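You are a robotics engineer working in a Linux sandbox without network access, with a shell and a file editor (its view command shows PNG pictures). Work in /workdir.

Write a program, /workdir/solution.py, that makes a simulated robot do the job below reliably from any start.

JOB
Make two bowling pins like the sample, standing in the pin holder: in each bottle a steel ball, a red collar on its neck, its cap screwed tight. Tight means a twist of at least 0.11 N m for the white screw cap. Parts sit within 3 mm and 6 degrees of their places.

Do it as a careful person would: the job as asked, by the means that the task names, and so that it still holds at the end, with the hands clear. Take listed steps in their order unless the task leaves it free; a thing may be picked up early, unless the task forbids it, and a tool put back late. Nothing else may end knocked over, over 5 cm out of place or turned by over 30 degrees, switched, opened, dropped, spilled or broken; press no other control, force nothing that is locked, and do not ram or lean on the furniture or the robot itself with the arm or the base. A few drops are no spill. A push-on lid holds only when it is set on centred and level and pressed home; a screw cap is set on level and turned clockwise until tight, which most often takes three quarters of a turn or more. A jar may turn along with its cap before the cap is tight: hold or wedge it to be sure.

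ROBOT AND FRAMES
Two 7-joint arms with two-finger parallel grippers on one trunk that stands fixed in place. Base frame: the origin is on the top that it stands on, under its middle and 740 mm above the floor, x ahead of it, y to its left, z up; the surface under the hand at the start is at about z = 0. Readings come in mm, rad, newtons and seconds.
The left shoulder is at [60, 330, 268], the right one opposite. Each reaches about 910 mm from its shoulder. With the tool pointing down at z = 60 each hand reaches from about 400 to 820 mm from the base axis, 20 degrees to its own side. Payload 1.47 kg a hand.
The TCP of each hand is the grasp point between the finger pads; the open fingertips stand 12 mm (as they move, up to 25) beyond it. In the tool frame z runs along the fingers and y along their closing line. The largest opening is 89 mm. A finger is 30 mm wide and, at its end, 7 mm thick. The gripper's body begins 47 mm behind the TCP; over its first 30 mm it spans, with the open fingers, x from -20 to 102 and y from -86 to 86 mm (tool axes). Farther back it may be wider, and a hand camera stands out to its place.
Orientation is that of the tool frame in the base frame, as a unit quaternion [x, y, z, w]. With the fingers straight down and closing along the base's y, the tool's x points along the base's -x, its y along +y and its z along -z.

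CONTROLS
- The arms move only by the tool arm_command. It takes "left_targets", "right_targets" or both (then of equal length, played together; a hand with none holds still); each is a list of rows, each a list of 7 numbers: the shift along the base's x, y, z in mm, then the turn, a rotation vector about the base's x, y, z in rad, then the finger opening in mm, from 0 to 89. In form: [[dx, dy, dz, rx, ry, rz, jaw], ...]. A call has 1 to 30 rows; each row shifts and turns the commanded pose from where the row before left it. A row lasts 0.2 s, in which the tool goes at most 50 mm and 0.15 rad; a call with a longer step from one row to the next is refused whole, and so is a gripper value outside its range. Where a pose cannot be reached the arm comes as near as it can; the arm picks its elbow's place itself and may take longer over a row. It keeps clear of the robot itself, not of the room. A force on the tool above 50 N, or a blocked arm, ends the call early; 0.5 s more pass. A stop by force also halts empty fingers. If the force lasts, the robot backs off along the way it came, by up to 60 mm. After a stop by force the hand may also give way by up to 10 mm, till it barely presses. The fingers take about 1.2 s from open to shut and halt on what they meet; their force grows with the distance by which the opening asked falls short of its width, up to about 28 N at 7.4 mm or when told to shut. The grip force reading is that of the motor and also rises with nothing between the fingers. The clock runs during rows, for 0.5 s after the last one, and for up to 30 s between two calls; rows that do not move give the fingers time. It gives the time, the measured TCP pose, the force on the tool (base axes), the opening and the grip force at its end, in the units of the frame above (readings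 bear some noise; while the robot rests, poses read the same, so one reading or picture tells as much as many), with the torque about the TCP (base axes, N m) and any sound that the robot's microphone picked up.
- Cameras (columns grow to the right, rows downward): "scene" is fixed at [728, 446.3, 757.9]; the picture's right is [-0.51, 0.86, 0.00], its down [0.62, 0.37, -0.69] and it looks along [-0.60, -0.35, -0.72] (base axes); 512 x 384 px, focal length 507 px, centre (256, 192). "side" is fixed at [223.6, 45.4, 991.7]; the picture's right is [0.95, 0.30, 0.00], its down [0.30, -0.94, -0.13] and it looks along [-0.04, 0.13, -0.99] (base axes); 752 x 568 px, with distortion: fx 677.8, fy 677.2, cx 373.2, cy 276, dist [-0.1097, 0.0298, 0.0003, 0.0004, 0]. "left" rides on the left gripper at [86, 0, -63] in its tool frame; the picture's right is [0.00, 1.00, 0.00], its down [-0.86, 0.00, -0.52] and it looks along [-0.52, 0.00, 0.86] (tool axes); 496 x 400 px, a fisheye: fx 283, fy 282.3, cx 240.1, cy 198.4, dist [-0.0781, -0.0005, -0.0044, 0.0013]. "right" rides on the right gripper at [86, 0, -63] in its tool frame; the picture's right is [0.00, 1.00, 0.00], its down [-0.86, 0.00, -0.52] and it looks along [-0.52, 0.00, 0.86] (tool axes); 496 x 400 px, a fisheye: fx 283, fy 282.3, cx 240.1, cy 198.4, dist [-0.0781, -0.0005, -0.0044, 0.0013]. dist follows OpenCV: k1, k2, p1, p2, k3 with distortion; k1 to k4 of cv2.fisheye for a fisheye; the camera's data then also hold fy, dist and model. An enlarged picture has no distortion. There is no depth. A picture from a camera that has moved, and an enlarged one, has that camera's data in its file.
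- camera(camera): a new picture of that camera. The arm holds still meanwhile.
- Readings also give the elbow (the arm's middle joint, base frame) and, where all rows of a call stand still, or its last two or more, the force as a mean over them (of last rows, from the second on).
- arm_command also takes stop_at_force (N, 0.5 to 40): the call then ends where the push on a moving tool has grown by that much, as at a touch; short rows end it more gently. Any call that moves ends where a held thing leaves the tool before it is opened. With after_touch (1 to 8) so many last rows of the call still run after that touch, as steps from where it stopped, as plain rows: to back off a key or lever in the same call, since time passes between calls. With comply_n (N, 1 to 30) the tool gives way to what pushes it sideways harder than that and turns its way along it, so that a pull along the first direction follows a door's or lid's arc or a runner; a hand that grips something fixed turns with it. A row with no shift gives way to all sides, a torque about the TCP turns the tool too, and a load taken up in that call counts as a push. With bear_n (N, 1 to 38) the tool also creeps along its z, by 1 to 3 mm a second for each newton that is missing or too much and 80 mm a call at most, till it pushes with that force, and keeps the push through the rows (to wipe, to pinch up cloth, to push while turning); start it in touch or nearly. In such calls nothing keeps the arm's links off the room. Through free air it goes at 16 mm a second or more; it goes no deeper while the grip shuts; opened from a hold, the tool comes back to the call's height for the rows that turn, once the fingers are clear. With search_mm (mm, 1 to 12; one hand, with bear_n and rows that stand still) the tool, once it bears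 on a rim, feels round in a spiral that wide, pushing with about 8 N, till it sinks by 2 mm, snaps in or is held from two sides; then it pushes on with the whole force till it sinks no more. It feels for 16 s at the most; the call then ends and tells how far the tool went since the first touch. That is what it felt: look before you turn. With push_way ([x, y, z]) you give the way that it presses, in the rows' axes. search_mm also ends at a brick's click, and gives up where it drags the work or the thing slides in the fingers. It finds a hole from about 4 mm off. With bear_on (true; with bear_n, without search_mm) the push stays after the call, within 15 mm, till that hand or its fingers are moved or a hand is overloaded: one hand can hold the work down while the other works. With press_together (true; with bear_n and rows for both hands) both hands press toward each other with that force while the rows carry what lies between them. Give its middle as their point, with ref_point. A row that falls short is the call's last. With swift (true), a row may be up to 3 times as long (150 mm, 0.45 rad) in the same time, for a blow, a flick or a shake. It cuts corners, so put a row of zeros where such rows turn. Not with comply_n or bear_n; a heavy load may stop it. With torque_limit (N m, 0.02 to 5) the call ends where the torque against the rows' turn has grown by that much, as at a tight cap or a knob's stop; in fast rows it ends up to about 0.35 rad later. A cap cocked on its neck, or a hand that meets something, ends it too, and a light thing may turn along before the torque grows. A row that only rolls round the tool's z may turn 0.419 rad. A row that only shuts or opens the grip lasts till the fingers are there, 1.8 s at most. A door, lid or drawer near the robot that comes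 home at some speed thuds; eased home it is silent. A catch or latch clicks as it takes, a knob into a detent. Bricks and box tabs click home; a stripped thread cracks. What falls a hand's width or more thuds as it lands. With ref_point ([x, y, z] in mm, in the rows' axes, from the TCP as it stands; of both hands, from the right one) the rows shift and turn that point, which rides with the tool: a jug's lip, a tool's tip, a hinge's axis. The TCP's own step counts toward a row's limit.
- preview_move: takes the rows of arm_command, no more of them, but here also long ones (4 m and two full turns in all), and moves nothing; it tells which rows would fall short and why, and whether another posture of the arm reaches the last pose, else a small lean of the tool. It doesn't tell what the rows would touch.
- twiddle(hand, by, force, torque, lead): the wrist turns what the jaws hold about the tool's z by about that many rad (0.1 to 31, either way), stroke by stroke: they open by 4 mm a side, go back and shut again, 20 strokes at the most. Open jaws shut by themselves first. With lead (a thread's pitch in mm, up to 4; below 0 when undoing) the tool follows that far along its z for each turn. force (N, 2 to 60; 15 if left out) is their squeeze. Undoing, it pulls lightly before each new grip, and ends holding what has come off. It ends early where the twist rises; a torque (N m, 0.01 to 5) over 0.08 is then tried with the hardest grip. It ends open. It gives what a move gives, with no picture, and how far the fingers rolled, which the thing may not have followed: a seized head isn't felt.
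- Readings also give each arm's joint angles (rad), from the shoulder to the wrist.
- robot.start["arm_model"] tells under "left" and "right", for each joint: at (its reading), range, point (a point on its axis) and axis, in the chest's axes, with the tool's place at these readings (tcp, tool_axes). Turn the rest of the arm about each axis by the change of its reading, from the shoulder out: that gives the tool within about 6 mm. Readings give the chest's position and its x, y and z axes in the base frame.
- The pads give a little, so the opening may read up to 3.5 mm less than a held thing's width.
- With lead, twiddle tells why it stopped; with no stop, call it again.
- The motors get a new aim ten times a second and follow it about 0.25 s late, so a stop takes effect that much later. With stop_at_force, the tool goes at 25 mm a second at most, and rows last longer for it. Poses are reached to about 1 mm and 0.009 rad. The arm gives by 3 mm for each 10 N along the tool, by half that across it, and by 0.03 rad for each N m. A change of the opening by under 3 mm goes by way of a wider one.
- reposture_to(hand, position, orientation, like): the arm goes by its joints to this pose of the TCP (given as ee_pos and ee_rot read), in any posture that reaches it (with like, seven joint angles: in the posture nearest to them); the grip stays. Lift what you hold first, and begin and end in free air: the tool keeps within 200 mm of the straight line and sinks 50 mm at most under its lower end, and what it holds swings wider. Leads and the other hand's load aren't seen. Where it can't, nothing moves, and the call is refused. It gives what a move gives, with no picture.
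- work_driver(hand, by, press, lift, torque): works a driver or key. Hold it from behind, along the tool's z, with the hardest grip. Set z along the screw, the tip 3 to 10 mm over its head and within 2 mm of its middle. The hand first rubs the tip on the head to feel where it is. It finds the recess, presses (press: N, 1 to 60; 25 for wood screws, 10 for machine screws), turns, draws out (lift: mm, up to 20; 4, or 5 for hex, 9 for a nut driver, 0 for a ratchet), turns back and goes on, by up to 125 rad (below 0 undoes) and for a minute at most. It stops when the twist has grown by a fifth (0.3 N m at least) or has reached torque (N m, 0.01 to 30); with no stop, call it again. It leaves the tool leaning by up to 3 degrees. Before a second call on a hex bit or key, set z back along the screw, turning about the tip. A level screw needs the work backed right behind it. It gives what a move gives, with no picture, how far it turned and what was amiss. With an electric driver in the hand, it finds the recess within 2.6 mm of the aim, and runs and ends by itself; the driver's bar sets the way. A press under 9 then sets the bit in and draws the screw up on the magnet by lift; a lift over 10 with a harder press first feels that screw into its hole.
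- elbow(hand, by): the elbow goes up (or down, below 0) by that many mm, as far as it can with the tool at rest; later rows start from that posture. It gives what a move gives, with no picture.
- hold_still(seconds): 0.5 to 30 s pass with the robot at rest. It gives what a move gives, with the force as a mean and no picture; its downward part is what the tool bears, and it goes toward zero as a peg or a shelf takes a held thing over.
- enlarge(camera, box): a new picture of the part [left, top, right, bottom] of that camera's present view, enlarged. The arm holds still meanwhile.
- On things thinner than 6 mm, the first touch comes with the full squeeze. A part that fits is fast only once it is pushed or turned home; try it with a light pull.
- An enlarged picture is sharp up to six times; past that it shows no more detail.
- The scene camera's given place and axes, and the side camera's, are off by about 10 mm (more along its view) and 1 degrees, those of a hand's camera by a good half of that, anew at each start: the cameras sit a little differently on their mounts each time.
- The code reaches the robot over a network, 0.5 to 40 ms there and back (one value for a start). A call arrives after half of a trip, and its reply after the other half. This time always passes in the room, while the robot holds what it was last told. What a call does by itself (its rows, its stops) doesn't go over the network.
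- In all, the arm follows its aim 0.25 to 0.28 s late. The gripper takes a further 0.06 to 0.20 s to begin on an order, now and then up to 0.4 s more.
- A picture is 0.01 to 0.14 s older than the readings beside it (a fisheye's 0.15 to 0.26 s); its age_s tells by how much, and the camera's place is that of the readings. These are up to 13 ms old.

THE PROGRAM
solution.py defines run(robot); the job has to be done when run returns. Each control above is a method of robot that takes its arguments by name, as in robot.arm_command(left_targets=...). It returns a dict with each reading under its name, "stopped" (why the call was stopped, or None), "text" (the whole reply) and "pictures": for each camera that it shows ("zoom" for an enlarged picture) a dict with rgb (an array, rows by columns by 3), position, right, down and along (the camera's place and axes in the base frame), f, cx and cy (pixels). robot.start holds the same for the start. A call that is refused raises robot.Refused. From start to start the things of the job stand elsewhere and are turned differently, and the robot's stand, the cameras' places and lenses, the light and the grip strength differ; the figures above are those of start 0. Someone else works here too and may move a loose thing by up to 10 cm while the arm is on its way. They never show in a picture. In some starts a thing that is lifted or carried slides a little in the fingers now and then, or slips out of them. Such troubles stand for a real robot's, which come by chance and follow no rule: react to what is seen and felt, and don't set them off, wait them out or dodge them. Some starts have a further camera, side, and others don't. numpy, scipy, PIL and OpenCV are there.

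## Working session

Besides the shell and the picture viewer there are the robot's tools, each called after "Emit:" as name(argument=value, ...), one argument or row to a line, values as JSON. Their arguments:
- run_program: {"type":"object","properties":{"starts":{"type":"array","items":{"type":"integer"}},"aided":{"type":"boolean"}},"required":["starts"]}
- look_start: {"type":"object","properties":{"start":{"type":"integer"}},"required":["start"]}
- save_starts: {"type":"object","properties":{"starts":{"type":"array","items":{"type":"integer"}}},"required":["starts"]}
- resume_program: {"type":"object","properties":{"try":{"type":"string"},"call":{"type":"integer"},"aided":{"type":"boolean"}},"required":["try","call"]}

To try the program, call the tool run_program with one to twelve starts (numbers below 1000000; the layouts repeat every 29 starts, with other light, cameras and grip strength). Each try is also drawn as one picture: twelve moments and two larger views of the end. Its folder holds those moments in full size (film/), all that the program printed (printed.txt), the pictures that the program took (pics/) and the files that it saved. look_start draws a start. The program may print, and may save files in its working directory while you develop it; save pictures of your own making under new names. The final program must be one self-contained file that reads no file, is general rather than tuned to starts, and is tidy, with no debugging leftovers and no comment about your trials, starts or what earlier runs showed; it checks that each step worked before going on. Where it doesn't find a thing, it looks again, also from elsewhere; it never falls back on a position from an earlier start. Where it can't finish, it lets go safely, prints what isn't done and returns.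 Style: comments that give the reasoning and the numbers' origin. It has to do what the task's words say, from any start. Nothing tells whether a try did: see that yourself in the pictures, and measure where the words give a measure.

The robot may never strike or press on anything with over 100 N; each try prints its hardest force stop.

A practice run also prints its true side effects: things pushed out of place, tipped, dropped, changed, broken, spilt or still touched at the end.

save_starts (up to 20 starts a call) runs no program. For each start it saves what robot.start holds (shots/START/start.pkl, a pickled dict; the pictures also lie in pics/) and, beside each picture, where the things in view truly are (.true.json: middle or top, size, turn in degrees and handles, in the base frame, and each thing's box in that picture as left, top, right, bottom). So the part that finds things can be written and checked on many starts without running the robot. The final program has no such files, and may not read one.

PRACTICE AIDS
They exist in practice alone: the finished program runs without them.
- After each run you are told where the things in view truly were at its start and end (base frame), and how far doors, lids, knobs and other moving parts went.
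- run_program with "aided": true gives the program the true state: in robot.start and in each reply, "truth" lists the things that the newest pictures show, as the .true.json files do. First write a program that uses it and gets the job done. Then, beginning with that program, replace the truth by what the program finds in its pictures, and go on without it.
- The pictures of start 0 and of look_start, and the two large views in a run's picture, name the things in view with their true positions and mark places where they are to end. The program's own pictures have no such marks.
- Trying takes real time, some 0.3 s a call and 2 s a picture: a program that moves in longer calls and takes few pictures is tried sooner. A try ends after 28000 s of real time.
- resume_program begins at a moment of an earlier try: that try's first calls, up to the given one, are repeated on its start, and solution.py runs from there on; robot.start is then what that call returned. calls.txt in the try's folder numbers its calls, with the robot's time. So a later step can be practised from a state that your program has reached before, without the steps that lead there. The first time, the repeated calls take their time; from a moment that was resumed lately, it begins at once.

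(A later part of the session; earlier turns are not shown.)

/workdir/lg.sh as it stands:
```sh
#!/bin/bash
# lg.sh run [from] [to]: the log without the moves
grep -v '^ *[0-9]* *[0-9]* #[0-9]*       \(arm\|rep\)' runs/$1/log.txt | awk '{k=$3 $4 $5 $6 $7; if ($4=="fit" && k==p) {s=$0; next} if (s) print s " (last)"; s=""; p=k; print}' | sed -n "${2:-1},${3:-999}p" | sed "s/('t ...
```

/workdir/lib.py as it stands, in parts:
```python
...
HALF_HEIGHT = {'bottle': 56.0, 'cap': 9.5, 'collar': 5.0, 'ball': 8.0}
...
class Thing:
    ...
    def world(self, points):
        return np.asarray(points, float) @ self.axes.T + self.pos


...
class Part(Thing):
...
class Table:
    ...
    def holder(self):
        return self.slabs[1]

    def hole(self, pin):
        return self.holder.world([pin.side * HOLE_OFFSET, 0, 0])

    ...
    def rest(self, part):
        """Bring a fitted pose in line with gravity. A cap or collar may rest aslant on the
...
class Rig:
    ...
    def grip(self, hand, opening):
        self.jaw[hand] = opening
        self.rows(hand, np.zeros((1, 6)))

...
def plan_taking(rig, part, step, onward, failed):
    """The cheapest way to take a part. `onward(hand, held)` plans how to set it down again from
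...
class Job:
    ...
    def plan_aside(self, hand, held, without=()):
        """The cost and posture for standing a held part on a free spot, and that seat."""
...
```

```bash
cd /workdir && cat ds.py dry.py; sed -n 1,60p fake.py; cat build.py; grep -n "survey\|Setback" runs/077_start87021/log.txt | cut -c1-400 | head -30
```

```text
import pickle,glob,re,time,os,sys
from lib import *
np.set_printoptions(precision=2,suppress=True,linewidth=170)
def surveys():
    return sorted(glob.glob('/workdir/runs/*/survey.pkl'))
def load(f):
    d=pickle.load(open(f,'rb')); lens={h:Lens() for h in HANDS}; views=[View(e['pic'],lens[e['hand']],e['robot'],Rotation.from_quat(e['last'][e['hand']+'_ee_rot']).as_matrix()) for e in d]
    truth={}
    for e in d:
        for t in e['truth'] or []: truth[(t['name'],tuple(t['centre']))]=t
    return views,list(truth.values()),lens
def kind(t): return {'bottle':'bottle','ball':'ball','collar':'collar','cap':'cap','holder':'holder','board':'board'}.get(t['name'].split()[-1])
def closes(f,lens):
    g=f.replace('survey','close')
    d=pickle.load(open(g,'rb')) if os.path.exists(g) else []
    for e in d: e['view']=View(e['pic'],lens[e['hand']],e['robot'],Rotation.from_quat(e['last'][e['hand']+'_ee_rot']).as_matrix())
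    return d
def yaw(t): return np.degrees(np.arctan2(t.axes[1,0],t.axes[0,0]))
def calibrated():
    C=pickle.load(open('/workdir/calib.pkl','rb'))
    for f in surveys():
        if f not in C: continue
        views,truth,lens=load(f); b,h,s,L,R=C[f]
        for l,m in((lens['left'],L),(lens['right'],R)): l.fix,l.wood=m.fix,m.wood
        for v in views: v.correct()
        yield f,views,truth,lens,b,h,s
# kinematic dry run with ideal perception
from fake import *; import lib, copy
lib.time.sleep=lambda s:None
class Bot:
    class Refused(Exception): pass
    def __init__(s,start):
        s.start=start; s.q={h:np.array(start[h+'_joint angles']) for h in HANDS}; s.w={h:88. for h in HANDS}; s.size=0; s.turned=0; s.n={'rep':0,'arm':0,'pic':0}; s.job=None; s.minrow=np.full(3,99.)
    def reply(s,stopped=None):
        r={'stopped':stopped,'t':0,'text':''}
        for h in HANDS:
            p,A=tool_pose(h,s.q[h]); tq=max(0,s.turned-9.2)*0.55*(1 if p[2]>100 else -1)
            r.update({h+'_ee_pos':p.tolist(),h+'_ee_rot':Rotation.from_matrix(A).as_quat().tolist(),h+'_joint angles':s.q[h].tolist(),h+'_gripper_width':s.w[h],h+'_force':[0,0,0],h+'_mean force':[0,0,0],h+'_ft_torque':[0,0,tq]})
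        return r
    def reposture_to(s,hand,position,orientation,like): s.q[hand]=np.array(like); s.n['rep']+=1; return s.reply()
    def arm_command(s,left_targets=None,right_targets=None,ref_point=None,bear_n=None,torque_limit=None,**k):
        h='left' if left_targets else 'right'; rows=np.array(left_targets or right_targets); p,A=tool_pose(h,s.q[h]); s.n['arm']+=1
        assert len(rows)<=30 and np.linalg.norm(rows[:,:3],axis=1).max()<=50 and np.linalg.norm(rows[:,3:6],axis=1).max()<=0.15 and 0<=rows[0,6]<=89,rows
        ref=np.array(ref_point or [0,0,0.]); stop=None
        if bear_n and not abs(rows[:,5]).any() and s.job.rig.held[h]:
            L=s.job.rig.load(h); onpin=any(flat_gap(L.pos,x.place)<5 for x in s.job.table.pins); rows[0,2]=(HOME[L.kind] if onpin else 6+HALF_HEIGHT[L.kind])-L.pos[2]
        for r in rows:
            R=Rotation.from_rotvec(r[3:6]).as_matrix(); p=p+ref+r[:3]-R@ref; ref=R@ref; A=R@A
            q=nearest_posture(h,p,A,s.q[h])
            if q is None: print('   short',h,p); break
            s.q[h]=q
            if ref_point and r[5]:
                s.turned-=r[5]
                if torque_limit and s.turned>9.4: stop='torque'; break
        s.w[h]=rows[-1,6] or s.size
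        return s.reply(stop)
    def hold_still(s,seconds): return s.reply()
    def preview_move(s,**k): return {'stopped':None,'text':''}
    def camera(s,camera): s.n['pic']+=1; return {'pictures':{camera:s.start['pictures'][camera]}}
    def enlarge(s,camera,box):
        s.n['pic']+=1
        if not(0<=box[0]<box[2]<=496 and 0<=box[1]<box[3]<=400): print('box',box)
        return {'pictures':{'zoom':s.start['pictures'][camera]}}
lib.fit=lambda *a:(0.9,100)
_clasp=Job.clasp
def clasp(self,hand,kind): self.rig.robot.size=2*RADIUS[kind]-0.3; _clasp(self,hand,kind)
Job.clasp=clasp
Job.inspect=lambda self,view,pin,kind: Part(kind,pin.place+(TIGHT_CAP_HEIGHT if self.rig.robot.turned>9 else HOME[kind])*UP)
_hb=Job.holds_ball
Job.holds_ball=lambda self,pin: (_hb(self,pin),True)[1]
_t=Job.tighten
def tighten(self,pin): self.rig.robot.turned=0; _t(self,pin); self.rig.robot.turned=0
Job.tighten=tighten
_aside=Job.set_aside
def aside(self,h,*a): print('   aside',self.rig.held[h].kind); _aside(self,h,*a)
Job.set_aside=aside
_take=Job.take
def take(self,plan):
    if os.environ.get('BALLS') and plan.part.kind=='ball':
        m=plan.grip.holding('ball').pos; print('[%s%.0f m%.1f c%.0f]'%(plan.hand[0],np.degrees(plan.grip.lean),min(15-abs(m[0]),fingertip(16)-m[2]),plan.grip.cost))
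    return _take(self,plan)
Job.take=take
_init=Job.__init__
def init(self,robot): _init(self,robot); robot.job=self; self.rig.seeing=os.environ.get("SEE","left right").split()
Job.__init__=init
for s in map(int,sys.argv[1:]):
    t,rig=world(s); t0=time.time()
    def update(self,views):
        if not self.slabs: self.slabs,self.sample,self.loose,self.domes=t.slabs,t.sample,t.loose,t.domes
        for pin in self.pins: pin.place=self.hole(pin)
        self.known=True
    Table.update=update
    b=Bot(rig.robot.start); print(s,end=': '); run(b); print('    ',*([] if os.environ.get('BALLS') else [b.n,'%.0fs'%(time.time()-t0)]),flush=True)
from ds import *; import json
def truth_of(s):
    T={}
    for f in glob.glob(f'/workdir/shots/{s}/**/*.true.json',recursive=True):
        d=json.load(open(f))
        for t in (d if isinstance(d,list) else d.get('things',[])): T[(t['name'],tuple(t['centre']))]=t
    return list(T.values())
DOMES=None
def world(s):
    global DOMES
    if DOMES is None:
        if not os.path.exists('/workdir/domes.pkl'):
            views,_,_=load('/workdir/runs/025_start8/survey.pkl'); t=Table(); t.slabs=list(calibrate(views)); t.find_parts(views); pickle.dump(t.domes-[*t.slabs[0].pos,0],open('/workdir/domes.pkl','wb'))
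        DOMES=pickle.load(open('/workdir/domes.pkl','rb'))
    T=truth_of(s); t=Table(); h=np.array([x for x in T if kind(x)=='holder'][0]['centre'])*[1,1,0]; b=h+[40,0,0]; A=rot_z(np.pi/2)
    t.slabs=[Slab('board',b,A),Slab('holder',h,A),Slab('strip',b+[0,125,0])]; t.sample=Part('bottle',b+[-60,-205,86]); t.domes=DOMES+[*b,0]
    for x in sorted(T,key=lambda x:kind(x)=='ball'):
        k=kind(x)
        if k not in PROFILES: continue
        p=Part(k,x['centre'])
        if k=='bottle' and x['tilt']>45: p.axes=tilted(np.radians(x['yaw']-90),np.pi/2)
        elif k!='ball' and x['tilt']:
            d=(p.pos-b)[:2]; az=(0 if d[0]>0 else np.pi) if abs(abs(d[0])-100)<abs(abs(d[1])-250) else np.sign(d[1])*np.pi/2
            p.axes=tilted(az,np.radians(x['tilt']))
        t.rest(p); t.loose.append(p)
    class R: start=pickle.load(open(f'/workdir/shots/{s}/start.pkl','rb'))
    return t,Rig(R,t)
import glob,sys
parts=sorted(glob.glob('/workdir/src/*.py'))
txt=''.join(open(p).read().rstrip()+'\n\n\n' for p in parts).rstrip()+'\n'
open('/workdir/lib.py','w').write(txt)
if len(sys.argv)>1: open('/workdir/solution.py','w').write(txt+(open('/workdir/devpatch.py').read() if sys.argv[1]=='dev' else ''))
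print(len(txt.split('\n')),'lines')
1:   0    0 #0 survey 0
280: 195  220 #133 survey 1
312: 236  286 #169 survey -1
363: 297  373 #220 survey 0
381: 331  419 #243 survey 1
398: 365  463 #265 survey -1
```

```bash
cd /workdir && python3 build.py && cat > t90.py <<'EOF'
from fake import *
import lib
s=int(sys.argv[1]); K=sys.argv[2]
t,rig=world(s)
job=Job(rig.robot); job.table=t; job.rig=rig; t.known=True
for pin in t.pins: pin.place=t.hole(pin); pin.done=2
t.loose=[p for p in t.loose if p.kind in('cap',)]
print(t.holder.pos)
for r in (62,70,79,90,100):
    row=[]
    for a in range(-90,91,30):
        p=Part(K,[60+r*np.cos(np.radians(a)),330+r*np.sin(np.radians(a)),HALF_HEIGHT[K]]); t.rest(p); t.loose.append(p)
        pl=plan_taking(rig,p,12,lambda h,held: job.plan_aside(h,held,[p]),[])
        t.loose.remove(p)
        row.append('   -   ' if pl is None else '%s%4.0f %2.0f'%(pl.hand[0],np.degrees(pl.grip.lean),pl.grip.cost))
    print(r,' | '.join(row),flush=True)
EOF
time python3 t90.py 21 collar; W=200 ./lg.sh 077_start87021 270 320
```

```text
1907 lines
[270. 160.   0.]
62    -    |    -    |    -    |    -    |    -    |    -    |    -   
70    -    |    -    |    -    |    -    |    -    |    -    |    -   
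79    -    |    -    |    -    |    -    |    -    |    -    |    -   
90 r  30  3 | r  30  2 |    -    | r  30  3 |    -    |    -    |    -   
100 r  30  2 | l  30  2 | r  30  3 | l  30  2 | l  30  2 | l  30  3 |    -   
real	0m24.959s
user	0m23.556s
sys	0m0.947s
```

```bash
cd /workdir && cat lg.sh; sed -n 262,325p runs/077_start87021/log.txt | cut -c1-220; grep -rn "KEEP\|zone" *.py | grep -v "^lib\|^solution" | cut -c1-160 | head
```

```text
#!/bin/bash
# lg.sh run [from] [to]: the log without the moves
grep -v '^ *[0-9]* *[0-9]* #[0-9]*       \(arm\|rep\)' runs/$1/log.txt | awk '{k=$3 $4 $5 $6 $7; if ($4=="fit" && k==p) {s=$0; next} if (s) print s " (last)"; s=""; p=k; print}' | sed -n "${2:-1},${3:-999}p" | sed "s/('true', /(/; s/  */ /g" | cut -c1-${W:-170}
 182  191 #120 is_home pin1:1 ball left
 182  192 #121       rep l 0  [272.3, 147.8, 173.6] F [0.0, -0.6, -0.4] Tz -0.07 0.03 w 30.0 q7 2.56  
 184  192 #122    fit locate<holds_ball v24 bottle 1.00/233 [271.8 203.5  66.5] moved [-0.3  0.6 -1.5] tilt 0.0 ('true', [270.0, 204.0, 68.0], 0)
 184  192 #122 advance pin-1:2
 185  192 #122 take right lean 15 open 57 cost 1.2 collar [169. 301.   5.]
 187  198 #123       rep l 0  [423.5, 636.6, 286.2] F [0.5, -0.3, -0.2] Tz 0.0 0.02 w 30.0 q7 2.559  
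 188  200 #124       arm r 1  [417.3, -384.2, 330.3] F [0.0, -0.01, 0.06] Tz 0.01 -0.04 w 57.2 q7 -2.342  
 188  203 #125       rep r 0  [496.8, -47.8, 300.4] F [0.3, -0.8, 0.7] Tz -0.03 0.0 w 57.2 q7 -2.344  
 190  207 #126       rep r 0  [191.1, 307.2, 110.4] F [-0.6, 0.3, 0.0] Tz 0.0 0.01 w 57.2 q7 0.937  
 191  207 #127    fit measure<look_closely v25 collar 0.95/104 [168.3 299.9   5. ] moved [-1.1 -0.8  0. ] tilt 0.0 ('true', [169.0, 301.0, 5.0], 0)
 192  210 #129       arm r 3  [181.2, 303.6, 75.9] F [0.3, 0.4, 0.3] Tz 0.0 0.04 w 56.6 q7 0.93  
 193  211 #130       arm r 12 {'stop_at_force': 6.0} [174.8, 302.7, 51.5] F [-0.3, -0.5, -0.9] Tz -0.03 -0.01 w 56.6 q7 0.923  ["right hand out of reach, approached as far as the arm can: row 7 (row 7: the arm would meet
 193  211 #130 SETBACK in take the fingers met something on their way to the collar
 193  211 #130 SETBACK in advance the fingers met something on their way to the collar
 193  211 #130 clear_away
 194  215 #131       arm r 15 {'stop_at_force': 15} [191.0, 308.3, 109.3] F [0.3, -0.3, 0.5] Tz -0.02 0.0 w 57.0 q7 0.935  
 195  217 #132       rep r 0  [496.1, -47.1, 300.4] F [0.0, -0.3, -0.2] Tz -0.01 0.03 w 56.7 q7 0.93  
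 195  220 #133       rep r 0  [418.5, -383.1, 330.5] F [-0.4, 0.3, 0.4] Tz 0.0 0.01 w 56.7 q7 0.934  
 195  220 #133 survey 1
 196  222 #134       rep r 0  [455.8, 59.1, 290.7] F [0.4, -0.4, -0.4] Tz 0.01 0.01 w 57.3 q7 0.426  
 198  225 #136       rep r 0  [354.9, 160.0, 280.3] F [0.2, -0.1, 0.1] Tz -0.03 0.0 w 57.3 q7 0.56  
 200  228 #138       rep r 0  [275.0, 189.7, 290.4] F [0.3, -0.9, 0.3] Tz 0.02 -0.01 w 57.3 q7 -0.979  
 202  231 #140       rep r 0  [255.2, 19.4, 290.3] F [-0.5, -0.6, -1.1] Tz -0.02 0.0 w 57.3 q7 -2.512  
 205  237 #142       rep r 0  [315.0, 79.5, 300.1] F [0.1, -0.6, 0.1] Tz 0.0 -0.01 w 56.9 q7 2.445  
 207  240 #144       rep r 0  [417.1, -384.3, 330.1] F [-0.3, -0.4, 0.4] Tz 0.0 0.01 w 56.9 q7 2.44  
 208  243 #145       rep l 0  [284.9, 560.2, 289.9] F [-1.0, -0.4, -0.4] Tz -0.01 -0.02 w 30.0 q7 1.389  
 210  245 #147       rep l 0  [455.5, 309.7, 290.3] F [-0.2, -0.7, -1.2] Tz 0.0 0.0 w 30.0 q7 0.623  
 211  247 #149       rep l 0  [365.0, 510.3, 280.7] F [0.3, -1.0, 0.0] Tz -0.03 0.0 w 30.0 q7 -0.093  
 213  250 #151       rep l 0  [335.0, 420.0, 289.7] F [0.0, 0.7, 0.7] Tz -0.01 0.01 w 30.0 q7 -2.19  
 215  253 #153       rep l 0  [345.1, 289.7, 290.6] F [0.4, -0.7, -0.6] Tz -0.01 0.04 w 30.0 q7 -2.56  
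 224  253 #154  found [('cap', [435.0, 149.0, 10.0], 0), ('cap', [370.0, 385.0, 16.0], 0), ('col', [201.0, 388.0, 9.0], 14), ('col', [169.0, 301.0, 5.0], 0)] [2, 2] [269.3 159.7   0. ]
 224  253 #154 advance pin-1:2
 225  253 #154 take right lean 15 open 57 cost 1.2 collar [169. 301.   5.]
 227  263 #155       rep l 0  [422.9, 636.6, 286.2] F [0.1, -0.5, 0.0] Tz -0.02 -0.04 w 30.0 q7 -2.538  
 227  264 #156       arm r 1  [417.2, -384.5, 330.7] F [-0.14, -0.38, 0.06] Tz 0.01 0.02 w 57.2 q7 2.44  
 229  267 #157       rep r 0  [192.6, 293.3, 180.5] F [0.3, 0.3, -0.4] Tz 0.03 0.02 w 57.2 q7 1.491  
 229  268 #158       rep r 0  [192.9, 293.1, 111.7] F [0.3, -0.6, 0.4] Tz 0.01 0.01 w 57.2 q7 1.45  
 230  268 #159    fit measure<look_closely v36 collar 0.99/101 [167.2 300.7   5. ] moved [-2.2 -0.1  0. ] tilt 0.0 ('true', [169.0, 301.0, 5.0], 0)
 231  270 #161       arm r 3  [179.5, 295.3, 76.1] F [-0.8, -0.3, 0.3] Tz -0.02 0.02 w 56.8 q7 1.454  
 232  273 #162       arm r 12 {'stop_at_force': 6.0} [168.0, 301.9, 29.2] F [-0.1, -0.5, 0.0] Tz 0.02 0.01 w 57.3 q7 1.452  
 232  274 #163       arm r 2  [169.6, 300.7, 27.7] F [-0.2, -0.2, 0.9] Tz 0.01 -0.03 w 57.3 q7 1.449  
 232  275 #164       arm r 2  [167.5, 300.3, 28.0] F [0.0, 0.7, 0.3] Tz 0.02 0.02 w 57.3 q7 1.452  
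 233  276 #165       arm r 1  [167.9, 300.4, 27.5] F [-0.01, 0.2, 0.27] Tz -0.01 0.02 w 0.0 q7 1.449  
 233  276 #165 SETBACK in take the right hand did not get hold of the collar
 233  276 #165 SETBACK in advance the right hand did not get hold of the collar
 233  276 #165 clear_away
 233  278 #166       arm r 1  [168.0, 300.5, 28.3] F [-0.03, -0.34, 0.91] Tz 0.02 -0.01 w 13.9 q7 1.45  
 234  281 #167       arm r 15 {'stop_at_force': 15} [183.1, 296.7, 85.1] F [0.0, -0.7, 0.6] Tz 0.0 0.0 w 13.9 q7 1.457  
 235  283 #168       rep r 0  [575.0, -259.4, 300.0] F [0.1, 0.3, 0.1] Tz 0.01 0.01 w 13.9 q7 1.447  
 236  286 #169       rep r 0  [418.6, -383.2, 330.1] F [-0.4, -0.2, -0.1] Tz -0.01 0.02 w 13.9 q7 1.454  
 236  286 #169 survey -1
 236  287 #170       rep r 0  [304.4, 81.7, 280.1] F [0.3, 0.4, 0.1] Tz -0.03 0.01 w 13.9 q7 1.344  
 238  290 #172       rep r 0  [404.0, -18.9, 290.1] F [-0.3, -0.3, 0.0] Tz -0.01 -0.02 w 13.9 q7 1.393  
 241  293 #174       rep r 0  [225.6, 110.0, 290.2] F [0.2, -0.1, -0.2] Tz 0.03 -0.02 w 13.9 q7 0.087  
 243  296 #176       rep r 0  [204.9, -60.2, 290.6] F [0.0, 0.0, 0.5] Tz 0.01 -0.02 w 13.9 q7 -1.627  
 244  298 #178       rep r 0  [338.1, -150.9, 380.8] F [0.9, 0.5, 0.1] Tz -0.01 -0.01 w 13.9 q7 -1.628  
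 246  303 #179       rep r 0  [265.8, -0.2, 300.1] F [0.2, 0.0, -0.2] Tz 0.02 -0.02 w 13.9 q7 2.571  
 248  306 #181       rep r 0  [417.8, -384.4, 330.8] F [0.6, -0.3, -0.2] Tz 0.03 0.01 w 13.9 q7 2.574  
 249  309 #182       rep l 0  [314.4, 430.1, 280.3] F [-0.2, 0.8, 0.3] Tz -0.04 0.03 w 30.0 q7 -0.763  
 251  311 #184       rep l 0  [405.0, 229.8, 289.9] F [-0.2, -1.3, -0.6] Tz 0.0 -0.01 w 30.0 q7 -0.143  
 253  314 #186       rep l 0  [285.3, 339.6, 290.3] F [-0.3, 0.9, -0.2] Tz -0.03 0.03 w 30.0 q7 -1.827  
 255  316 #188       rep l 0  [295.1, 209.4, 290.5] F [0.6, 0.3, -1.1] Tz -0.03 -0.03 w 30.0 q7 -2.52  
 257  320 #190       rep l 0  [289.4, 523.3, 229.4] F [-0.1, 0.5, 0.2] Tz -0.03 0.01 w 30.0 q7 -0.216  
 258  321 #191       rep l 0  [235.1, 480.0, 289.6] F [-0.3, -0.1, -0.6] Tz -0.01 0.0 w 30.0 q7 -0.161  
t20.py:4:    d=sphere_distance(c,KEEP_OUT)-T[:,3]/2; i=d.argmin(); print('yaw',np.degrees(np.arctan2(-A[0,1],A[1,1])),'phi',np.degrees(np.arctan2(p[1]-330,p[0]-
t26.py:13:    c=sp.tool[:,:3]@axes.T+pos; d=sp.distance(c)-sp.tool[:,3]; k=sphere_distance(c,KEEP_OUT)-sp.tool[:,3]/4
```

```bash
cd /workdir && cat t20.py | head -20; grep -h "would meet" runs/077_start87021/log.txt | cut -c100-600; cat devpatch.py | head -80
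```

```text
from vz import *
for run,n,p in (('029_start0',12,(165.0, 269.3, 81.7)),('029_start0',21,(171.4, 277.5, 94.2)),('026_start12',54,(124.4,218.4,42))):
    v=getview(run,n); pos,A=v.d['tool']; T=gripper_spheres(60); c=T[:,:3]@A.T+p
    d=sphere_distance(c,KEEP_OUT)-T[:,3]/2; i=d.argmin(); print('yaw',np.degrees(np.arctan2(-A[0,1],A[1,1])),'phi',np.degrees(np.arctan2(p[1]-330,p[0]-60)),d.min(),T[i],c[i])
    R=v.robot[len(POST):]; nl=len(LINK_OF)+len(T); Lf=R[:nl]; Rt=R[nl:].copy(); Rt[:,:3]+=p-pos
    D=cdist(Lf[:,:3],Rt[:,:3])-Lf[:,3:]-Rt[:,3]; i,j=np.unravel_index(D.argmin(),D.shape); print('   arm-arm',D.min(),Lf[i],Rt[j], j>=len(LINK_OF))
# parked elbow drift
for n in range(9,31):
    v=getview('029_start8',n); R=v.robot[len(POST):]; nl=len(R)//2; k=np.flatnonzero(LINK_OF==0)[-1]; e=np.flatnonzero(LINK_OF==3)[0]
    print(n,v.d['hand'][0],R[k,:3].round(),R[e,:3].round(),R[nl+e,:3].round(),end=' | ' if n%2 else '\n')
0.03 -0.01 w 56.6 q7 0.923  ["right hand out of reach, approached as far as the arm can: row 7 (row 7: the arm would meet the robot's body; short by 4.0 mm and 0.0 rad)"]


# ================= development logging
import pickle as _pk, copy as _cp, traceback as _tb, os as _os
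np.set_printoptions(precision=1, suppress=True, linewidth=200)
_LOG = open('log.txt', 'w'); _T0 = time.time(); _S = dict(rig=None, n=0, truth=None, calls=0, views={})
def _log(*a):
    print('%4.0f %4.0f #%d' % (time.time() - _T0, _S['rig'].last['t'] if _S['rig'] else 0, _S['calls']), *a, file=_LOG, flush=True)
class _Stop(Exception): pass
_MAX = 650; _Q = []
_run = run
def run(robot):
    try: _run(robot)
    except _Stop: print('stopped by hand')
    _log('END')
_call = Rig.call
def _dcall(self, name, **k):
    _S['rig'] = self; _S['calls'] += 1
    if _os.path.exists('/workdir/STOP') or _os.path.exists('STOP') or _S['calls'] > _MAX: raise _Stop()
    try:
        r = _call(self, name, **k)
    except self.robot.Refused as e:
        _log('   REFUSED', name, str(e)[:200], np.round(k.get('like', 0), 2), 'from', self.joints(k.get('hand', 'left'))); raise
    except Setback:
        _log('   LOST', self.last['stopped'], self.last['text'][-300:]); raise
    if r.get('truth'): _S['truth'] = r['truth']
    if 'left_ee_pos' in r:
        _Q.append(dict(n=_S['calls'], name=name, args=k, truth=r.get('truth'), **{a: b for a, b in r.items() if a not in ('pictures', 'truth')})); _pk.dump(_Q, open('readings.pkl', 'wb'))
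    if name == 'preview_move' and 'short' in r['text']: _log('   PREVIEW', r['text'][:140])
    if name in ('camera', 'enlarge', 'preview_move', 'hold_still'): return r
    h = k.get('hand') or ('left' if 'left_targets' in k else 'right')
    extra = [l[:160] for l in r['text'].split('\n') if l and not l.startswith(('left_', 'right_', 'chest', 't:', 'stops so', 'hardest')) and 'joints allow' not in l]
    rows = k.get(h + '_targets', [])
    _log('     ', name[:3], h[0], len(rows), {a: b for a, b in k.items() if a in ('bear_n', 'stop_at_force', 'torque_limit')} or '', r[h + '_ee_pos'], 'F', r.get(h + '_mean force', r[h + '_force']),
         'Tz', r['left_ft_torque'][2], r['right_ft_torque'][2], 'w', r[h + '_gripper_width'], 'q7', r[h + '_joint angles'][6], r['stopped'] or '', extra or '')
    return r
Rig.call = _dcall
_view = Rig.view
def _dview(self, hand, picture):
    v = _view(self, hand, picture); _S['n'] += 1; v.n = _S['n']; v.truth = _S['truth']; v.hand = hand; v.tool = self.pose(hand)
    _os.makedirs('views', exist_ok=True)
    _pk.dump(dict(pic=picture, hand=hand, robot=v.robot, tool=v.tool, truth=v.truth, fix=v.lens.fix, wood=v.lens.wood, width=self.width(hand)), open('views/%03d.pkl' % v.n, 'wb'))
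    return v
Rig.view = _dview
_fit = fit; _FITS = []
def _d(t, top=True): return dict(kind=t.kind, pos=t.pos.copy(), axes=t.axes.copy(), behind=[_d(b, False) for b in t.behind if not b.behind or b.kind == 'holder'] if t.kind != 'holder' or top else [])
def fit(views, things, freedoms, reaches, lenses=()):
    before = [_d(t) for t in things]
    r = _fit(views, things, freedoms, reaches, lenses)
    if len(views) == 1:
        t, v = things[0], views[0]
        T = [x for x in (v.truth or []) if x['name'].split()[-1] == t.kind]
        T = min(T, key=lambda x: np.linalg.norm(t.pos - x['centre'])) if T else None
        import sys as _sys
        who = '<'.join([n for n in (_sys._getframe(1).f_code.co_name, _sys._getframe(2).f_code.co_name, _sys._getframe(3).f_code.co_name) if n != 'best_fit'][:2])
        _log('   fit', who, 'v%d' % v.n, t.kind, '%.2f/%d' % r, t.pos, 'moved', t.pos - before[0]['pos'], 'tilt %.1f' % np.degrees(np.arccos(min(1, t.axes[2, 2]))), ('true', T['centre'], T['tilt']) if T else '')
        _FITS.append(dict(n=v.n, who=who, before=before[0], after=_d(t), free=freedoms[0], result=r)); _pk.dump(_FITS, open('fits.pkl', 'wb'))
    return r
def _wrap(cls, name):
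    f = getattr(cls, name)
    def g(self, *a, **k):
        _log(name, *[x if isinstance(x, (str, int, float)) else (x.kind, x.pos.round().tolist()) if isinstance(x, Thing) else 'pin%d:%d' % (x.side, x.done) if isinstance(x, Pin)
                     else '%s lean %.0f open %.0f cost %.1f %s %s' % (x.hand, np.degrees(x.grip.lean), x.grip.opening, x.grip.cost, x.part.kind, x.part.pos.round()) if isinstance(x, Taking) else (x.hand, len(x.carry), x.yaws) if isinstance(x, Screwing) else '' for x in a])
        try: r = f(self, *a, **k)
        except Setback as e:
            _log('SETBACK in', name, e); raise
        if name == 'survey':
            _log(' found', [(p.kind[:3], p.pos.round().tolist(), round(np.degrees(p.tilt))) for p in self.table.loose], [p.done for p in self.table.pins], self.table.holder.pos)
        return r
    setattr(cls, name, g)
for _n in ('survey', 'take', 'set_aside', 'fit_in', 'hook', 'is_home', 'tighten', 'hold', 'screw', 'clear_away', 'advance'): _wrap(Job, _n)

ATTEMPTS = 6
_adv = Job.advance
def _dadv(self, pin):
    if _os.path.exists('/workdir/EMPTY') and pin.done == 1 and pin.side < 0 and not pin.setbacks: self.holds_ball(pin)
    return _adv(self, pin)
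Job.advance = _dadv
```

```bash
cd /workdir && python3 build.py x && awk 'length>120' solution.py | wc -l && python3 -m pyflakes solution.py 2>&1 | head; cp solution.py solution_078.py; ls STOP EMPTY 2>&1
```

```text
1907 lines
0
python3.13: No module named pyflakes
ls: cannot access 'STOP': No such file or directory
ls: cannot access 'EMPTY': No such file or directory
```

Emit:
run_program(
  starts=[116000,116002,116003,116005,116008,116011,116012,116015,116018,116020,116021,116028],
)

```text
start 116000: the program ran to its end; ended at 499 s after 316 calls; force stops 0; side effects: none; picture: runs/078_start116000/film.png
truly, at the start (base frame, mm): empty white bottle middle [165.0, 276.0, 56.0], turned 17.0 degrees; steel ball middle [282.0, 435.0, 8.0], turned 57.0 degrees; red collar middle [421.0, 133.0, 9.0], turned -120.0 degrees; empty white bottle middle [149.0, 149.0, 56.0], turned 64.0 degrees; steel ball middle [317.0, 404.0, 14.0], turned -59.0 degrees; red collar middle [400.0, 259.0, 11.0], turned 12.0 degrees; white screw cap middle [298.0, 42.0, 16.0], turned -175.0 degrees; white screw cap middle [348.0, -55.0, 16.0], turned -147.0 degrees; pin work board middle [310.0, 160.0, 73.0], turned 90.0 degrees; pin holder middle [270.0, 160.0, 15.0], turned 90.0 degrees; red t-shirt middle [348.0, 580.0, 22.0]; folded t-shirt middle [89.0, 550.0, 31.0], turned 91.0 degrees; green long-sleeved shirt middle [319.0, -251.0, 26.0]; folded t-shirt middle [89.0, 558.0, 10.0], turned 89.0 degrees
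truly, at the end (base frame, mm): empty white bottle middle [268.0, 206.0, 68.0], turned 11.0 degrees; steel ball middle [268.0, 206.0, 24.0], turned 41.0 degrees; red collar middle [272.0, 119.0, 101.0], turned -150.0 degrees; empty white bottle middle [272.0, 119.0, 68.0], turned 53.0 degrees; steel ball middle [272.0, 119.0, 24.0], turned -136.0 degrees; red collar middle [268.0, 207.0, 101.0], turned 8.0 degrees; white screw cap middle [268.0, 206.0, 118.0], turned 19.0 degrees; white screw cap middle [272.0, 119.0, 118.0], turned 52.0 degrees; red t-shirt middle [348.0, 580.0, 22.0]; green long-sleeved shirt middle [319.0, -251.0, 26.0]; folded t-shirt middle [89.0, 550.0, 31.0], turned 91.0 degrees; folded t-shirt middle [89.0, 558.0, 10.0], turned 89.0 degrees
Both pins are made.

start 116002: the program ran to its end; ended at 521 s after 326 calls; force stops 0; side effects: none; picture: runs/078_start116002/film.png
truly, at the start (base frame, mm): empty white bottle middle [453.0, 65.0, 56.0], turned -126.0 degrees; steel ball middle [340.0, 349.0, 14.0], turned 63.0 degrees; red collar middle [454.0, 195.0, 5.0], turned 43.0 degrees; empty white bottle middle [479.0, 144.0, 19.0], turned 88.0 degrees; steel ball middle [271.0, 504.0, 8.0], turned -69.0 degrees; red collar middle [453.0, 316.0, 5.0], turned 167.0 degrees; white screw cap middle [168.0, -16.0, 10.0], turned 125.0 degrees; white screw cap middle [313.0, -28.0, 16.0], turned -54.0 degrees; red t-shirt middle [348.0, 580.0, 22.0]; pin work board middle [310.0, 160.0, 73.0], turned 90.0 degrees; pin holder middle [270.0, 160.0, 15.0], turned 90.0 degrees; folded t-shirt middle [89.0, 550.0, 31.0], turned 91.0 degrees; green long-sleeved shirt middle [319.0, -251.0, 26.0]; folded t-shirt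 middle [89.0, 558.0, 10.0], turned 89.0 degrees
truly, at the end (base frame, mm): empty white bottle middle [273.0, 118.0, 68.0], turned -79.0 degrees; steel ball middle [273.0, 118.0, 24.0], turned 8.0 degrees; red collar middle [273.0, 118.0, 101.0], turned 5.0 degrees; empty white bottle middle [271.0, 204.0, 68.0], turned -44.0 degrees; steel ball middle [271.0, 204.0, 24.0], turned -97.0 degrees; red collar middle [272.0, 203.0, 101.0], turned 132.0 degrees; white screw cap middle [271.0, 204.0, 118.0], turned -34.0 degrees; white screw cap middle [273.0, 118.0, 118.0], turned 163.0 degrees; red t-shirt middle [348.0, 580.0, 22.0]; green long-sleeved shirt middle [319.0, -251.0, 26.0]; folded t-shirt middle [89.0, 550.0, 31.0], turned 91.0 degrees; folded t-shirt middle [89.0, 558.0, 10.0], turned 89.0 degrees
Both pins are made.

start 116003: the program ran to its end; ended at 511 s after 335 calls; force stops 0; side effects: none; picture: runs/078_start116003/film.png
truly, at the start (base frame, mm): empty white bottle middle [403.0, 145.0, 56.0], turned -33.0 degrees; steel ball middle [275.0, 322.0, 24.0], turned 157.0 degrees; red collar middle [265.0, 310.0, 11.0], turned 90.0 degrees; empty white bottle middle [416.0, 241.0, 56.0], turned -29.0 degrees; steel ball middle [319.0, 102.0, 14.0], turned 108.0 degrees; red collar middle [362.0, 328.0, 10.0], turned 77.0 degrees; white screw cap middle [325.0, 10.0, 16.0], turned -15.0 degrees; white screw cap middle [96.0, 141.0, 10.0], turned 164.0 degrees; red t-shirt middle [298.0, 530.0, 22.0]; pin work board middle [260.0, 110.0, 73.0], turned 90.0 degrees; pin holder middle [220.0, 110.0, 15.0], turned 90.0 degrees
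truly, at the end (base frame, mm): empty white bottle middle [220.0, 69.0, 68.0], turned -51.0 degrees; steel ball middle [217.0, 155.0, 24.0], turned -168.0 degrees; red collar middle [220.0, 69.0, 101.0], turned 91.0 degrees; empty white bottle middle [217.0, 155.0, 68.0], turned -53.0 degrees; steel ball middle [220.0, 69.0, 24.0], turned 134.0 degrees; red collar middle [217.0, 156.0, 101.0], turned 97.0 degrees; white screw cap middle [220.0, 69.0, 118.0], turned 175.0 degrees; white screw cap middle [217.0, 155.0, 118.0], turned -40.0 degrees; red t-shirt middle [298.0, 530.0, 22.0]; green long-sleeved shirt middle [269.0, -301.0, 26.0]
Both pins are made.

start 116005: the program ran to its end; ended at 511 s after 333 calls; force stops 0; side effects: none; picture: runs/078_start116005/film.png
truly, at the start (base frame, mm): empty white bottle middle [115.0, -15.0, 56.0], turned 172.0 degrees; steel ball middle [426.0, 150.0, 8.0], turned 86.0 degrees; red collar middle [387.0, 196.0, 11.0], turned -71.0 degrees; empty white bottle middle [281.0, 38.0, 62.0], turned 103.0 degrees; steel ball middle [238.0, 388.0, 14.0], turned 85.0 degrees; red collar middle [143.0, 205.0, 5.0], turned 58.0 degrees; white screw cap middle [408.0, -45.0, 16.0], turned -158.0 degrees; white screw cap middle [452.0, 200.0, 10.0], turned 84.0 degrees; red t-shirt middle [348.0, 580.0, 22.0]; pin work board middle [310.0, 160.0, 73.0], turned 90.0 degrees; pin holder middle [270.0, 160.0, 15.0], turned 90.0 degrees; green long-sleeved shirt middle [319.0, -251.0, 26.0]; folded t-shirt middle [89.0, 550.0, 31.0], turned 91.0 degrees
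truly, at the end (base frame, mm): empty white bottle middle [268.0, 119.0, 68.0], turned 170.0 degrees; steel ball middle [268.0, 119.0, 24.0], turned -94.0 degrees; red collar middle [268.0, 119.0, 101.0], turned -63.0 degrees; empty white bottle middle [267.0, 205.0, 68.0], turned 117.0 degrees; steel ball middle [267.0, 205.0, 24.0], turned 55.0 degrees; red collar middle [266.0, 205.0, 101.0], turned 45.0 degrees; white screw cap middle [268.0, 119.0, 118.0], turned 33.0 degrees; white screw cap middle [267.0, 205.0, 118.0], turned -59.0 degrees; red t-shirt middle [348.0, 580.0, 22.0]; green long-sleeved shirt middle [319.0, -251.0, 26.0]; folded t-shirt middle [89.0, 550.0, 31.0], turned 91.0 degrees; folded t-shirt middle [90.0, 558.0, 10.0], turned 89.0 degrees
Both pins are made.

start 116008: the program ran to its end; ended at 520 s after 321 calls; force stops 0; side effects: none; picture: runs/078_start116008/film.png
truly, at the start (base frame, mm): empty white bottle middle [471.0, 98.0, 19.0], turned 97.0 degrees; steel ball middle [147.0, 167.0, 8.0], turned -159.0 degrees; red collar middle [447.0, 133.0, 5.0], turned 109.0 degrees; empty white bottle middle [324.0, -22.0, 62.0], turned -174.0 degrees; steel ball middle [296.0, 378.0, 14.0], turned 177.0 degrees; red collar middle [400.0, 262.0, 11.0], turned 152.0 degrees; white screw cap middle [289.0, 429.0, 10.0], turned 113.0 degrees; white screw cap middle [132.0, 191.0, 10.0], turned -112.0 degrees; red t-shirt middle [348.0, 580.0, 22.0]; pin work board middle [310.0, 160.0, 73.0], turned 90.0 degrees; pin holder middle [270.0, 160.0, 15.0], turned 90.0 degrees; green long-sleeved shirt middle [319.0, -251.0, 26.0]; folded t-shirt middle [89.0, 550.0, 31.0], turned 91.0 degrees; folded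 t-shirt middle [90.0, 558.0, 10.0], turned 89.0 degrees
truly, at the end (base frame, mm): empty white bottle middle [269.0, 203.0, 68.0], turned -54.0 degrees; steel ball middle [271.0, 118.0, 24.0], turned -36.0 degrees; red collar middle [271.0, 118.0, 101.0], turned 109.0 degrees; empty white bottle middle [271.0, 118.0, 68.0], turned -168.0 degrees; steel ball middle [269.0, 203.0, 24.0], turned -154.0 degrees; red collar middle [269.0, 203.0, 101.0], turned 159.0 degrees; white screw cap middle [269.0, 203.0, 118.0], turned -101.0 degrees; white screw cap middle [271.0, 118.0, 118.0], turned 51.0 degrees; red t-shirt middle [348.0, 580.0, 22.0]; green long-sleeved shirt middle [319.0, -251.0, 26.0]; folded t-shirt middle [89.0, 550.0, 31.0], turned 91.0 degrees; folded t-shirt middle [90.0, 558.0, 10.0], turned 89.0 degrees
Both pins are made.

start 116011: the program ran to its end; ended at 634 s after 379 calls; force stops 0; side effects: none; picture: runs/078_start116011/film.png
truly, at the start (base frame, mm): empty white bottle middle [297.0, 453.0, 62.0], turned -17.0 degrees; steel ball middle [152.0, 372.0, 8.0], turned 150.0 degrees; red collar middle [343.0, 231.0, 11.0], turned 118.0 degrees; empty white bottle middle [407.0, 147.0, 56.0], turned -24.0 degrees; steel ball middle [112.0, 215.0, 8.0], turned -26.0 degrees; red collar middle [386.0, 412.0, 5.0], turned 20.0 degrees; white screw cap middle [372.0, 56.0, 13.0], turned -56.0 degrees; white screw cap middle [421.0, 319.0, 10.0], turned -44.0 degrees; pin holder middle [220.0, 260.0, 15.0], turned 90.0 degrees; pin work board middle [260.0, 260.0, 73.0], turned 90.0 degrees; red t-shirt middle [298.0, 680.0, 22.0]; green long-sleeved shirt middle [269.0, -151.0, 26.0]; folded t-shirt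 middle [39.0, 650.0, 31.0], turned 91.0 degrees; folded t-shirt middle [40.0, 658.0, 10.0], turned 89.0 degrees
truly, at the end (base frame, mm): empty white bottle middle [219.0, 306.0, 68.0], turned -77.0 degrees; steel ball middle [219.0, 306.0, 24.0], turned -151.0 degrees; red collar middle [220.0, 220.0, 101.0], turned 120.0 degrees; empty white bottle middle [220.0, 220.0, 68.0], turned 22.0 degrees; steel ball middle [220.0, 220.0, 24.0], turned 1.0 degrees; red collar middle [219.0, 305.0, 101.0], turned 5.0 degrees; white screw cap middle [220.0, 220.0, 118.0], turned -177.0 degrees; white screw cap middle [219.0, 306.0, 118.0], turned 98.0 degrees; red t-shirt middle [298.0, 680.0, 22.0]; green long-sleeved shirt middle [269.0, -151.0, 26.0]
Setback: the left hand did not get hold of the collar
Both pins are made.

start 116012: the program ran to its end; ended at 556 s after 350 calls; force stops 0; side effects: none; picture: runs/078_start116012/film.png
truly, at the start (base frame, mm): empty white bottle middle [117.0, 111.0, 56.0], turned -165.0 degrees; steel ball middle [225.0, 475.0, 14.0], turned 85.0 degrees; red collar middle [31.0, 464.0, 5.0], turned -146.0 degrees; empty white bottle middle [84.0, 216.0, 56.0], turned -154.0 degrees; steel ball middle [258.0, 584.0, 8.0], turned 2.0 degrees; red collar middle [113.0, 407.0, 5.0], turned -95.0 degrees; white screw cap middle [379.0, 388.0, 10.0], turned 10.0 degrees; white screw cap middle [326.0, 239.0, 16.0], turned 13.0 degrees; folded t-shirt middle [39.0, 700.0, 31.0], turned 91.0 degrees; green long-sleeved shirt middle [269.0, -101.0, 26.0]; folded t-shirt middle [40.0, 708.0, 10.0], turned 89.0 degrees; pin work board middle [260.0, 310.0, 73.0], turned 90.0 degrees; pin holder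 middle [220.0, 310.0, 15.0], turned 90.0 degrees; red t-shirt middle [298.0, 730.0, 22.0]
truly, at the end (base frame, mm): empty white bottle middle [222.0, 269.0, 68.0], turned -168.0 degrees; steel ball middle [222.0, 269.0, 24.0], turned -102.0 degrees; red collar middle [223.0, 356.0, 101.0], turned -164.0 degrees; empty white bottle middle [222.0, 355.0, 68.0], turned -161.0 degrees; steel ball middle [222.0, 355.0, 24.0], turned -34.0 degrees; red collar middle [223.0, 270.0, 101.0], turned -116.0 degrees; white screw cap middle [222.0, 355.0, 118.0], turned 124.0 degrees; white screw cap middle [222.0, 269.0, 118.0], turned -77.0 degrees; red t-shirt middle [298.0, 730.0, 22.0]; green long-sleeved shirt middle [269.0, -101.0, 26.0]
Both pins are made.

start 116015: the program ran to its end; ended at 517 s after 336 calls; force stops 0; side effects: none; picture: runs/078_start116015/film.png
truly, at the start (base frame, mm): empty white bottle middle [106.0, 67.0, 56.0], turned 92.0 degrees; steel ball middle [389.0, 32.0, 8.0], turned 152.0 degrees; red collar middle [30.0, 232.0, 5.0], turned 56.0 degrees; empty white bottle middle [103.0, 137.0, 56.0], turned -86.0 degrees; steel ball middle [299.0, 120.0, 14.0], turned -171.0 degrees; red collar middle [234.0, 285.0, 11.0], turned 110.0 degrees; white screw cap middle [350.0, 119.0, 16.0], turned -129.0 degrees; white screw cap middle [320.0, -84.0, 16.0], turned -123.0 degrees; red t-shirt middle [298.0, 530.0, 22.0]; pin work board middle [260.0, 110.0, 73.0], turned 90.0 degrees; folded t-shirt middle [39.0, 500.0, 31.0], turned 91.0 degrees; pin holder middle [220.0, 110.0, 15.0], turned 90.0 degrees; folded t-shirt middle [39.0, 508.0, 10.0], turned 89.0 degrees
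truly, at the end (base frame, mm): empty white bottle middle [220.0, 67.0, 68.0], turned 118.0 degrees; steel ball middle [220.0, 67.0, 24.0], turned 150.0 degrees; red collar middle [220.0, 66.0, 101.0], turned -3.0 degrees; empty white bottle middle [221.0, 155.0, 68.0], turned -79.0 degrees; steel ball middle [221.0, 155.0, 24.0], turned 174.0 degrees; red collar middle [221.0, 154.0, 101.0], turned 110.0 degrees; white screw cap middle [221.0, 155.0, 118.0], turned 90.0 degrees; white screw cap middle [220.0, 67.0, 118.0], turned 96.0 degrees; red t-shirt middle [298.0, 530.0, 22.0]; green long-sleeved shirt middle [269.0, -301.0, 26.0]
Both pins are made.

start 116018: the program ran to its end; ended at 503 s after 319 calls; force stops 0; side effects: none; picture: runs/078_start116018/film.png
truly, at the start (base frame, mm): empty white bottle middle [354.0, -48.0, 62.0], turned -18.0 degrees; steel ball middle [408.0, 234.0, 14.0], turned 167.0 degrees; red collar middle [155.0, 265.0, 5.0], turned 79.0 degrees; empty white bottle middle [376.0, 337.0, 62.0], turned 131.0 degrees; steel ball middle [175.0, 78.0, 8.0], turned -137.0 degrees; red collar middle [465.0, 246.0, 5.0], turned 52.0 degrees; white screw cap middle [449.0, 102.0, 10.0], turned -90.0 degrees; white screw cap middle [220.0, 279.0, 16.0], turned 1.0 degrees; red t-shirt middle [348.0, 580.0, 22.0]; pin work board middle [310.0, 160.0, 73.0], turned 90.0 degrees; pin holder middle [270.0, 160.0, 15.0], turned 90.0 degrees; green long-sleeved shirt middle [319.0, -251.0, 26.0]; folded t-shirt middle [89.0, 550.0, 31.0], turned 91.0 degrees
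truly, at the end (base frame, mm): empty white bottle middle [273.0, 116.0, 68.0], turned 28.0 degrees; steel ball middle [275.0, 204.0, 24.0], turned -15.0 degrees; red collar middle [275.0, 204.0, 101.0], turned 104.0 degrees; empty white bottle middle [275.0, 204.0, 68.0], turned 94.0 degrees; steel ball middle [273.0, 116.0, 24.0], turned -124.0 degrees; red collar middle [273.0, 115.0, 101.0], turned 24.0 degrees; white screw cap middle [273.0, 116.0, 118.0], turned 127.0 degrees; white screw cap middle [275.0, 204.0, 118.0], turned -173.0 degrees; red t-shirt middle [348.0, 580.0, 22.0]; green long-sleeved shirt middle [319.0, -251.0, 26.0]; folded t-shirt middle [89.0, 550.0, 31.0], turned 91.0 degrees; folded t-shirt middle [89.0, 558.0, 10.0], turned 89.0 degrees
Both pins are made.

start 116020: the program ran to its end; ended at 505 s after 326 calls; force stops 0; side effects: none; picture: runs/078_start116020/film.png
truly, at the start (base frame, mm): empty white bottle middle [428.0, 40.0, 19.0], turned -77.0 degrees; steel ball middle [84.0, 135.0, 8.0], turned -62.0 degrees; red collar middle [294.0, 336.0, 11.0], turned 37.0 degrees; empty white bottle middle [415.0, -88.0, 56.0], turned -164.0 degrees; steel ball middle [148.0, -6.0, 8.0], turned -75.0 degrees; red collar middle [57.0, 134.0, 5.0], turned 159.0 degrees; white screw cap middle [140.0, 187.0, 10.0], turned -33.0 degrees; white screw cap middle [402.0, 82.0, 10.0], turned -37.0 degrees; pin work board middle [260.0, 110.0, 73.0], turned 90.0 degrees; pin holder middle [220.0, 110.0, 15.0], turned 90.0 degrees; red t-shirt middle [298.0, 530.0, 22.0]
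truly, at the end (base frame, mm): empty white bottle middle [220.0, 154.0, 68.0], turned 35.0 degrees; steel ball middle [220.0, 154.0, 24.0], turned -98.0 degrees; red collar middle [219.0, 154.0, 101.0], turned 6.0 degrees; empty white bottle middle [221.0, 67.0, 68.0], turned -165.0 degrees; steel ball middle [221.0, 67.0, 24.0], turned 105.0 degrees; red collar middle [220.0, 67.0, 101.0], turned 159.0 degrees; white screw cap middle [220.0, 154.0, 118.0], turned 124.0 degrees; white screw cap middle [221.0, 67.0, 118.0], turned 149.0 degrees; red t-shirt middle [298.0, 530.0, 22.0]; green long-sleeved shirt middle [269.0, -301.0, 26.0]
Both pins are made.

start 116021: the program ran to its end; ended at 541 s after 340 calls; force stops 0; side effects: none; picture: runs/078_start116021/film.png
truly, at the start (base frame, mm): empty white bottle middle [486.0, 23.0, 19.0], turned 93.0 degrees; steel ball middle [179.0, 169.0, 8.0], turned -160.0 degrees; red collar middle [169.0, 301.0, 5.0], turned 8.0 degrees; empty white bottle middle [369.0, 187.0, 62.0], turned -90.0 degrees; steel ball middle [319.0, 408.0, 14.0], turned 31.0 degrees; red collar middle [201.0, 389.0, 9.0], turned 72.0 degrees; white screw cap middle [435.0, 151.0, 10.0], turned -154.0 degrees; white screw cap middle [370.0, 386.0, 16.0], turned -154.0 degrees; pin work board middle [310.0, 160.0, 73.0], turned 90.0 degrees; red t-shirt middle [348.0, 580.0, 22.0]; pin holder middle [270.0, 160.0, 15.0], turned 90.0 degrees; green long-sleeved shirt middle [319.0, -251.0, 26.0]; folded t-shirt middle [89.0, 550.0, 31.0], turned 91.0 degrees
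truly, at the end (base frame, mm): empty white bottle middle [273.0, 117.0, 68.0], turned -152.0 degrees; steel ball middle [273.0, 117.0, 24.0], turned 143.0 degrees; red collar middle [273.0, 117.0, 101.0], turned 48.0 degrees; empty white bottle middle [270.0, 204.0, 68.0], turned -60.0 degrees; steel ball middle [270.0, 204.0, 24.0], turned 75.0 degrees; red collar middle [270.0, 205.0, 101.0], turned 90.0 degrees; white screw cap middle [273.0, 117.0, 118.0], turned 33.0 degrees; white screw cap middle [270.0, 204.0, 118.0], turned -51.0 degrees; red t-shirt middle [348.0, 580.0, 22.0]; green long-sleeved shirt middle [319.0, -251.0, 26.0]; folded t-shirt middle [89.0, 550.0, 31.0], turned 91.0 degrees; folded t-shirt middle [89.0, 558.0, 10.0], turned 89.0 degrees
Both pins are made.

start 116028: the program ran to its end; ended at 569 s after 339 calls; force stops 0; side effects: none; picture: runs/078_start116028/film.png
truly, at the start (base frame, mm): empty white bottle middle [380.0, 169.0, 56.0], turned -90.0 degrees; steel ball middle [388.0, 404.0, 8.0], turned -44.0 degrees; red collar middle [358.0, 485.0, 11.0], turned 124.0 degrees; empty white bottle middle [250.0, 103.0, 62.0], turned 64.0 degrees; steel ball middle [113.0, 192.0, 8.0], turned -90.0 degrees; red collar middle [314.0, 332.0, 11.0], turned 34.0 degrees; white screw cap middle [397.0, 580.0, 10.0], turned -77.0 degrees; white screw cap middle [74.0, 452.0, 10.0], turned 146.0 degrees; red t-shirt middle [298.0, 730.0, 22.0]; green long-sleeved shirt middle [269.0, -101.0, 26.0]; pin holder middle [220.0, 310.0, 15.0], turned 90.0 degrees; pin work board middle [260.0, 310.0, 73.0], turned 90.0 degrees
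truly, at the end (base frame, mm): empty white bottle middle [221.0, 357.0, 68.0], turned 180.0 degrees; steel ball middle [221.0, 357.0, 24.0], turned 6.0 degrees; red collar middle [222.0, 357.0, 101.0], turned 47.0 degrees; empty white bottle middle [222.0, 271.0, 68.0], turned 60.0 degrees; steel ball middle [222.0, 271.0, 24.0], turned -128.0 degrees; red collar middle [222.0, 271.0, 101.0], turned 53.0 degrees; white screw cap middle [221.0, 357.0, 118.0], turned 81.0 degrees; white screw cap middle [222.0, 271.0, 118.0], turned -137.0 degrees; red t-shirt middle [298.0, 730.0, 22.0]; green long-sleeved shirt middle [269.0, -101.0, 26.0]
Both pins are made.
```

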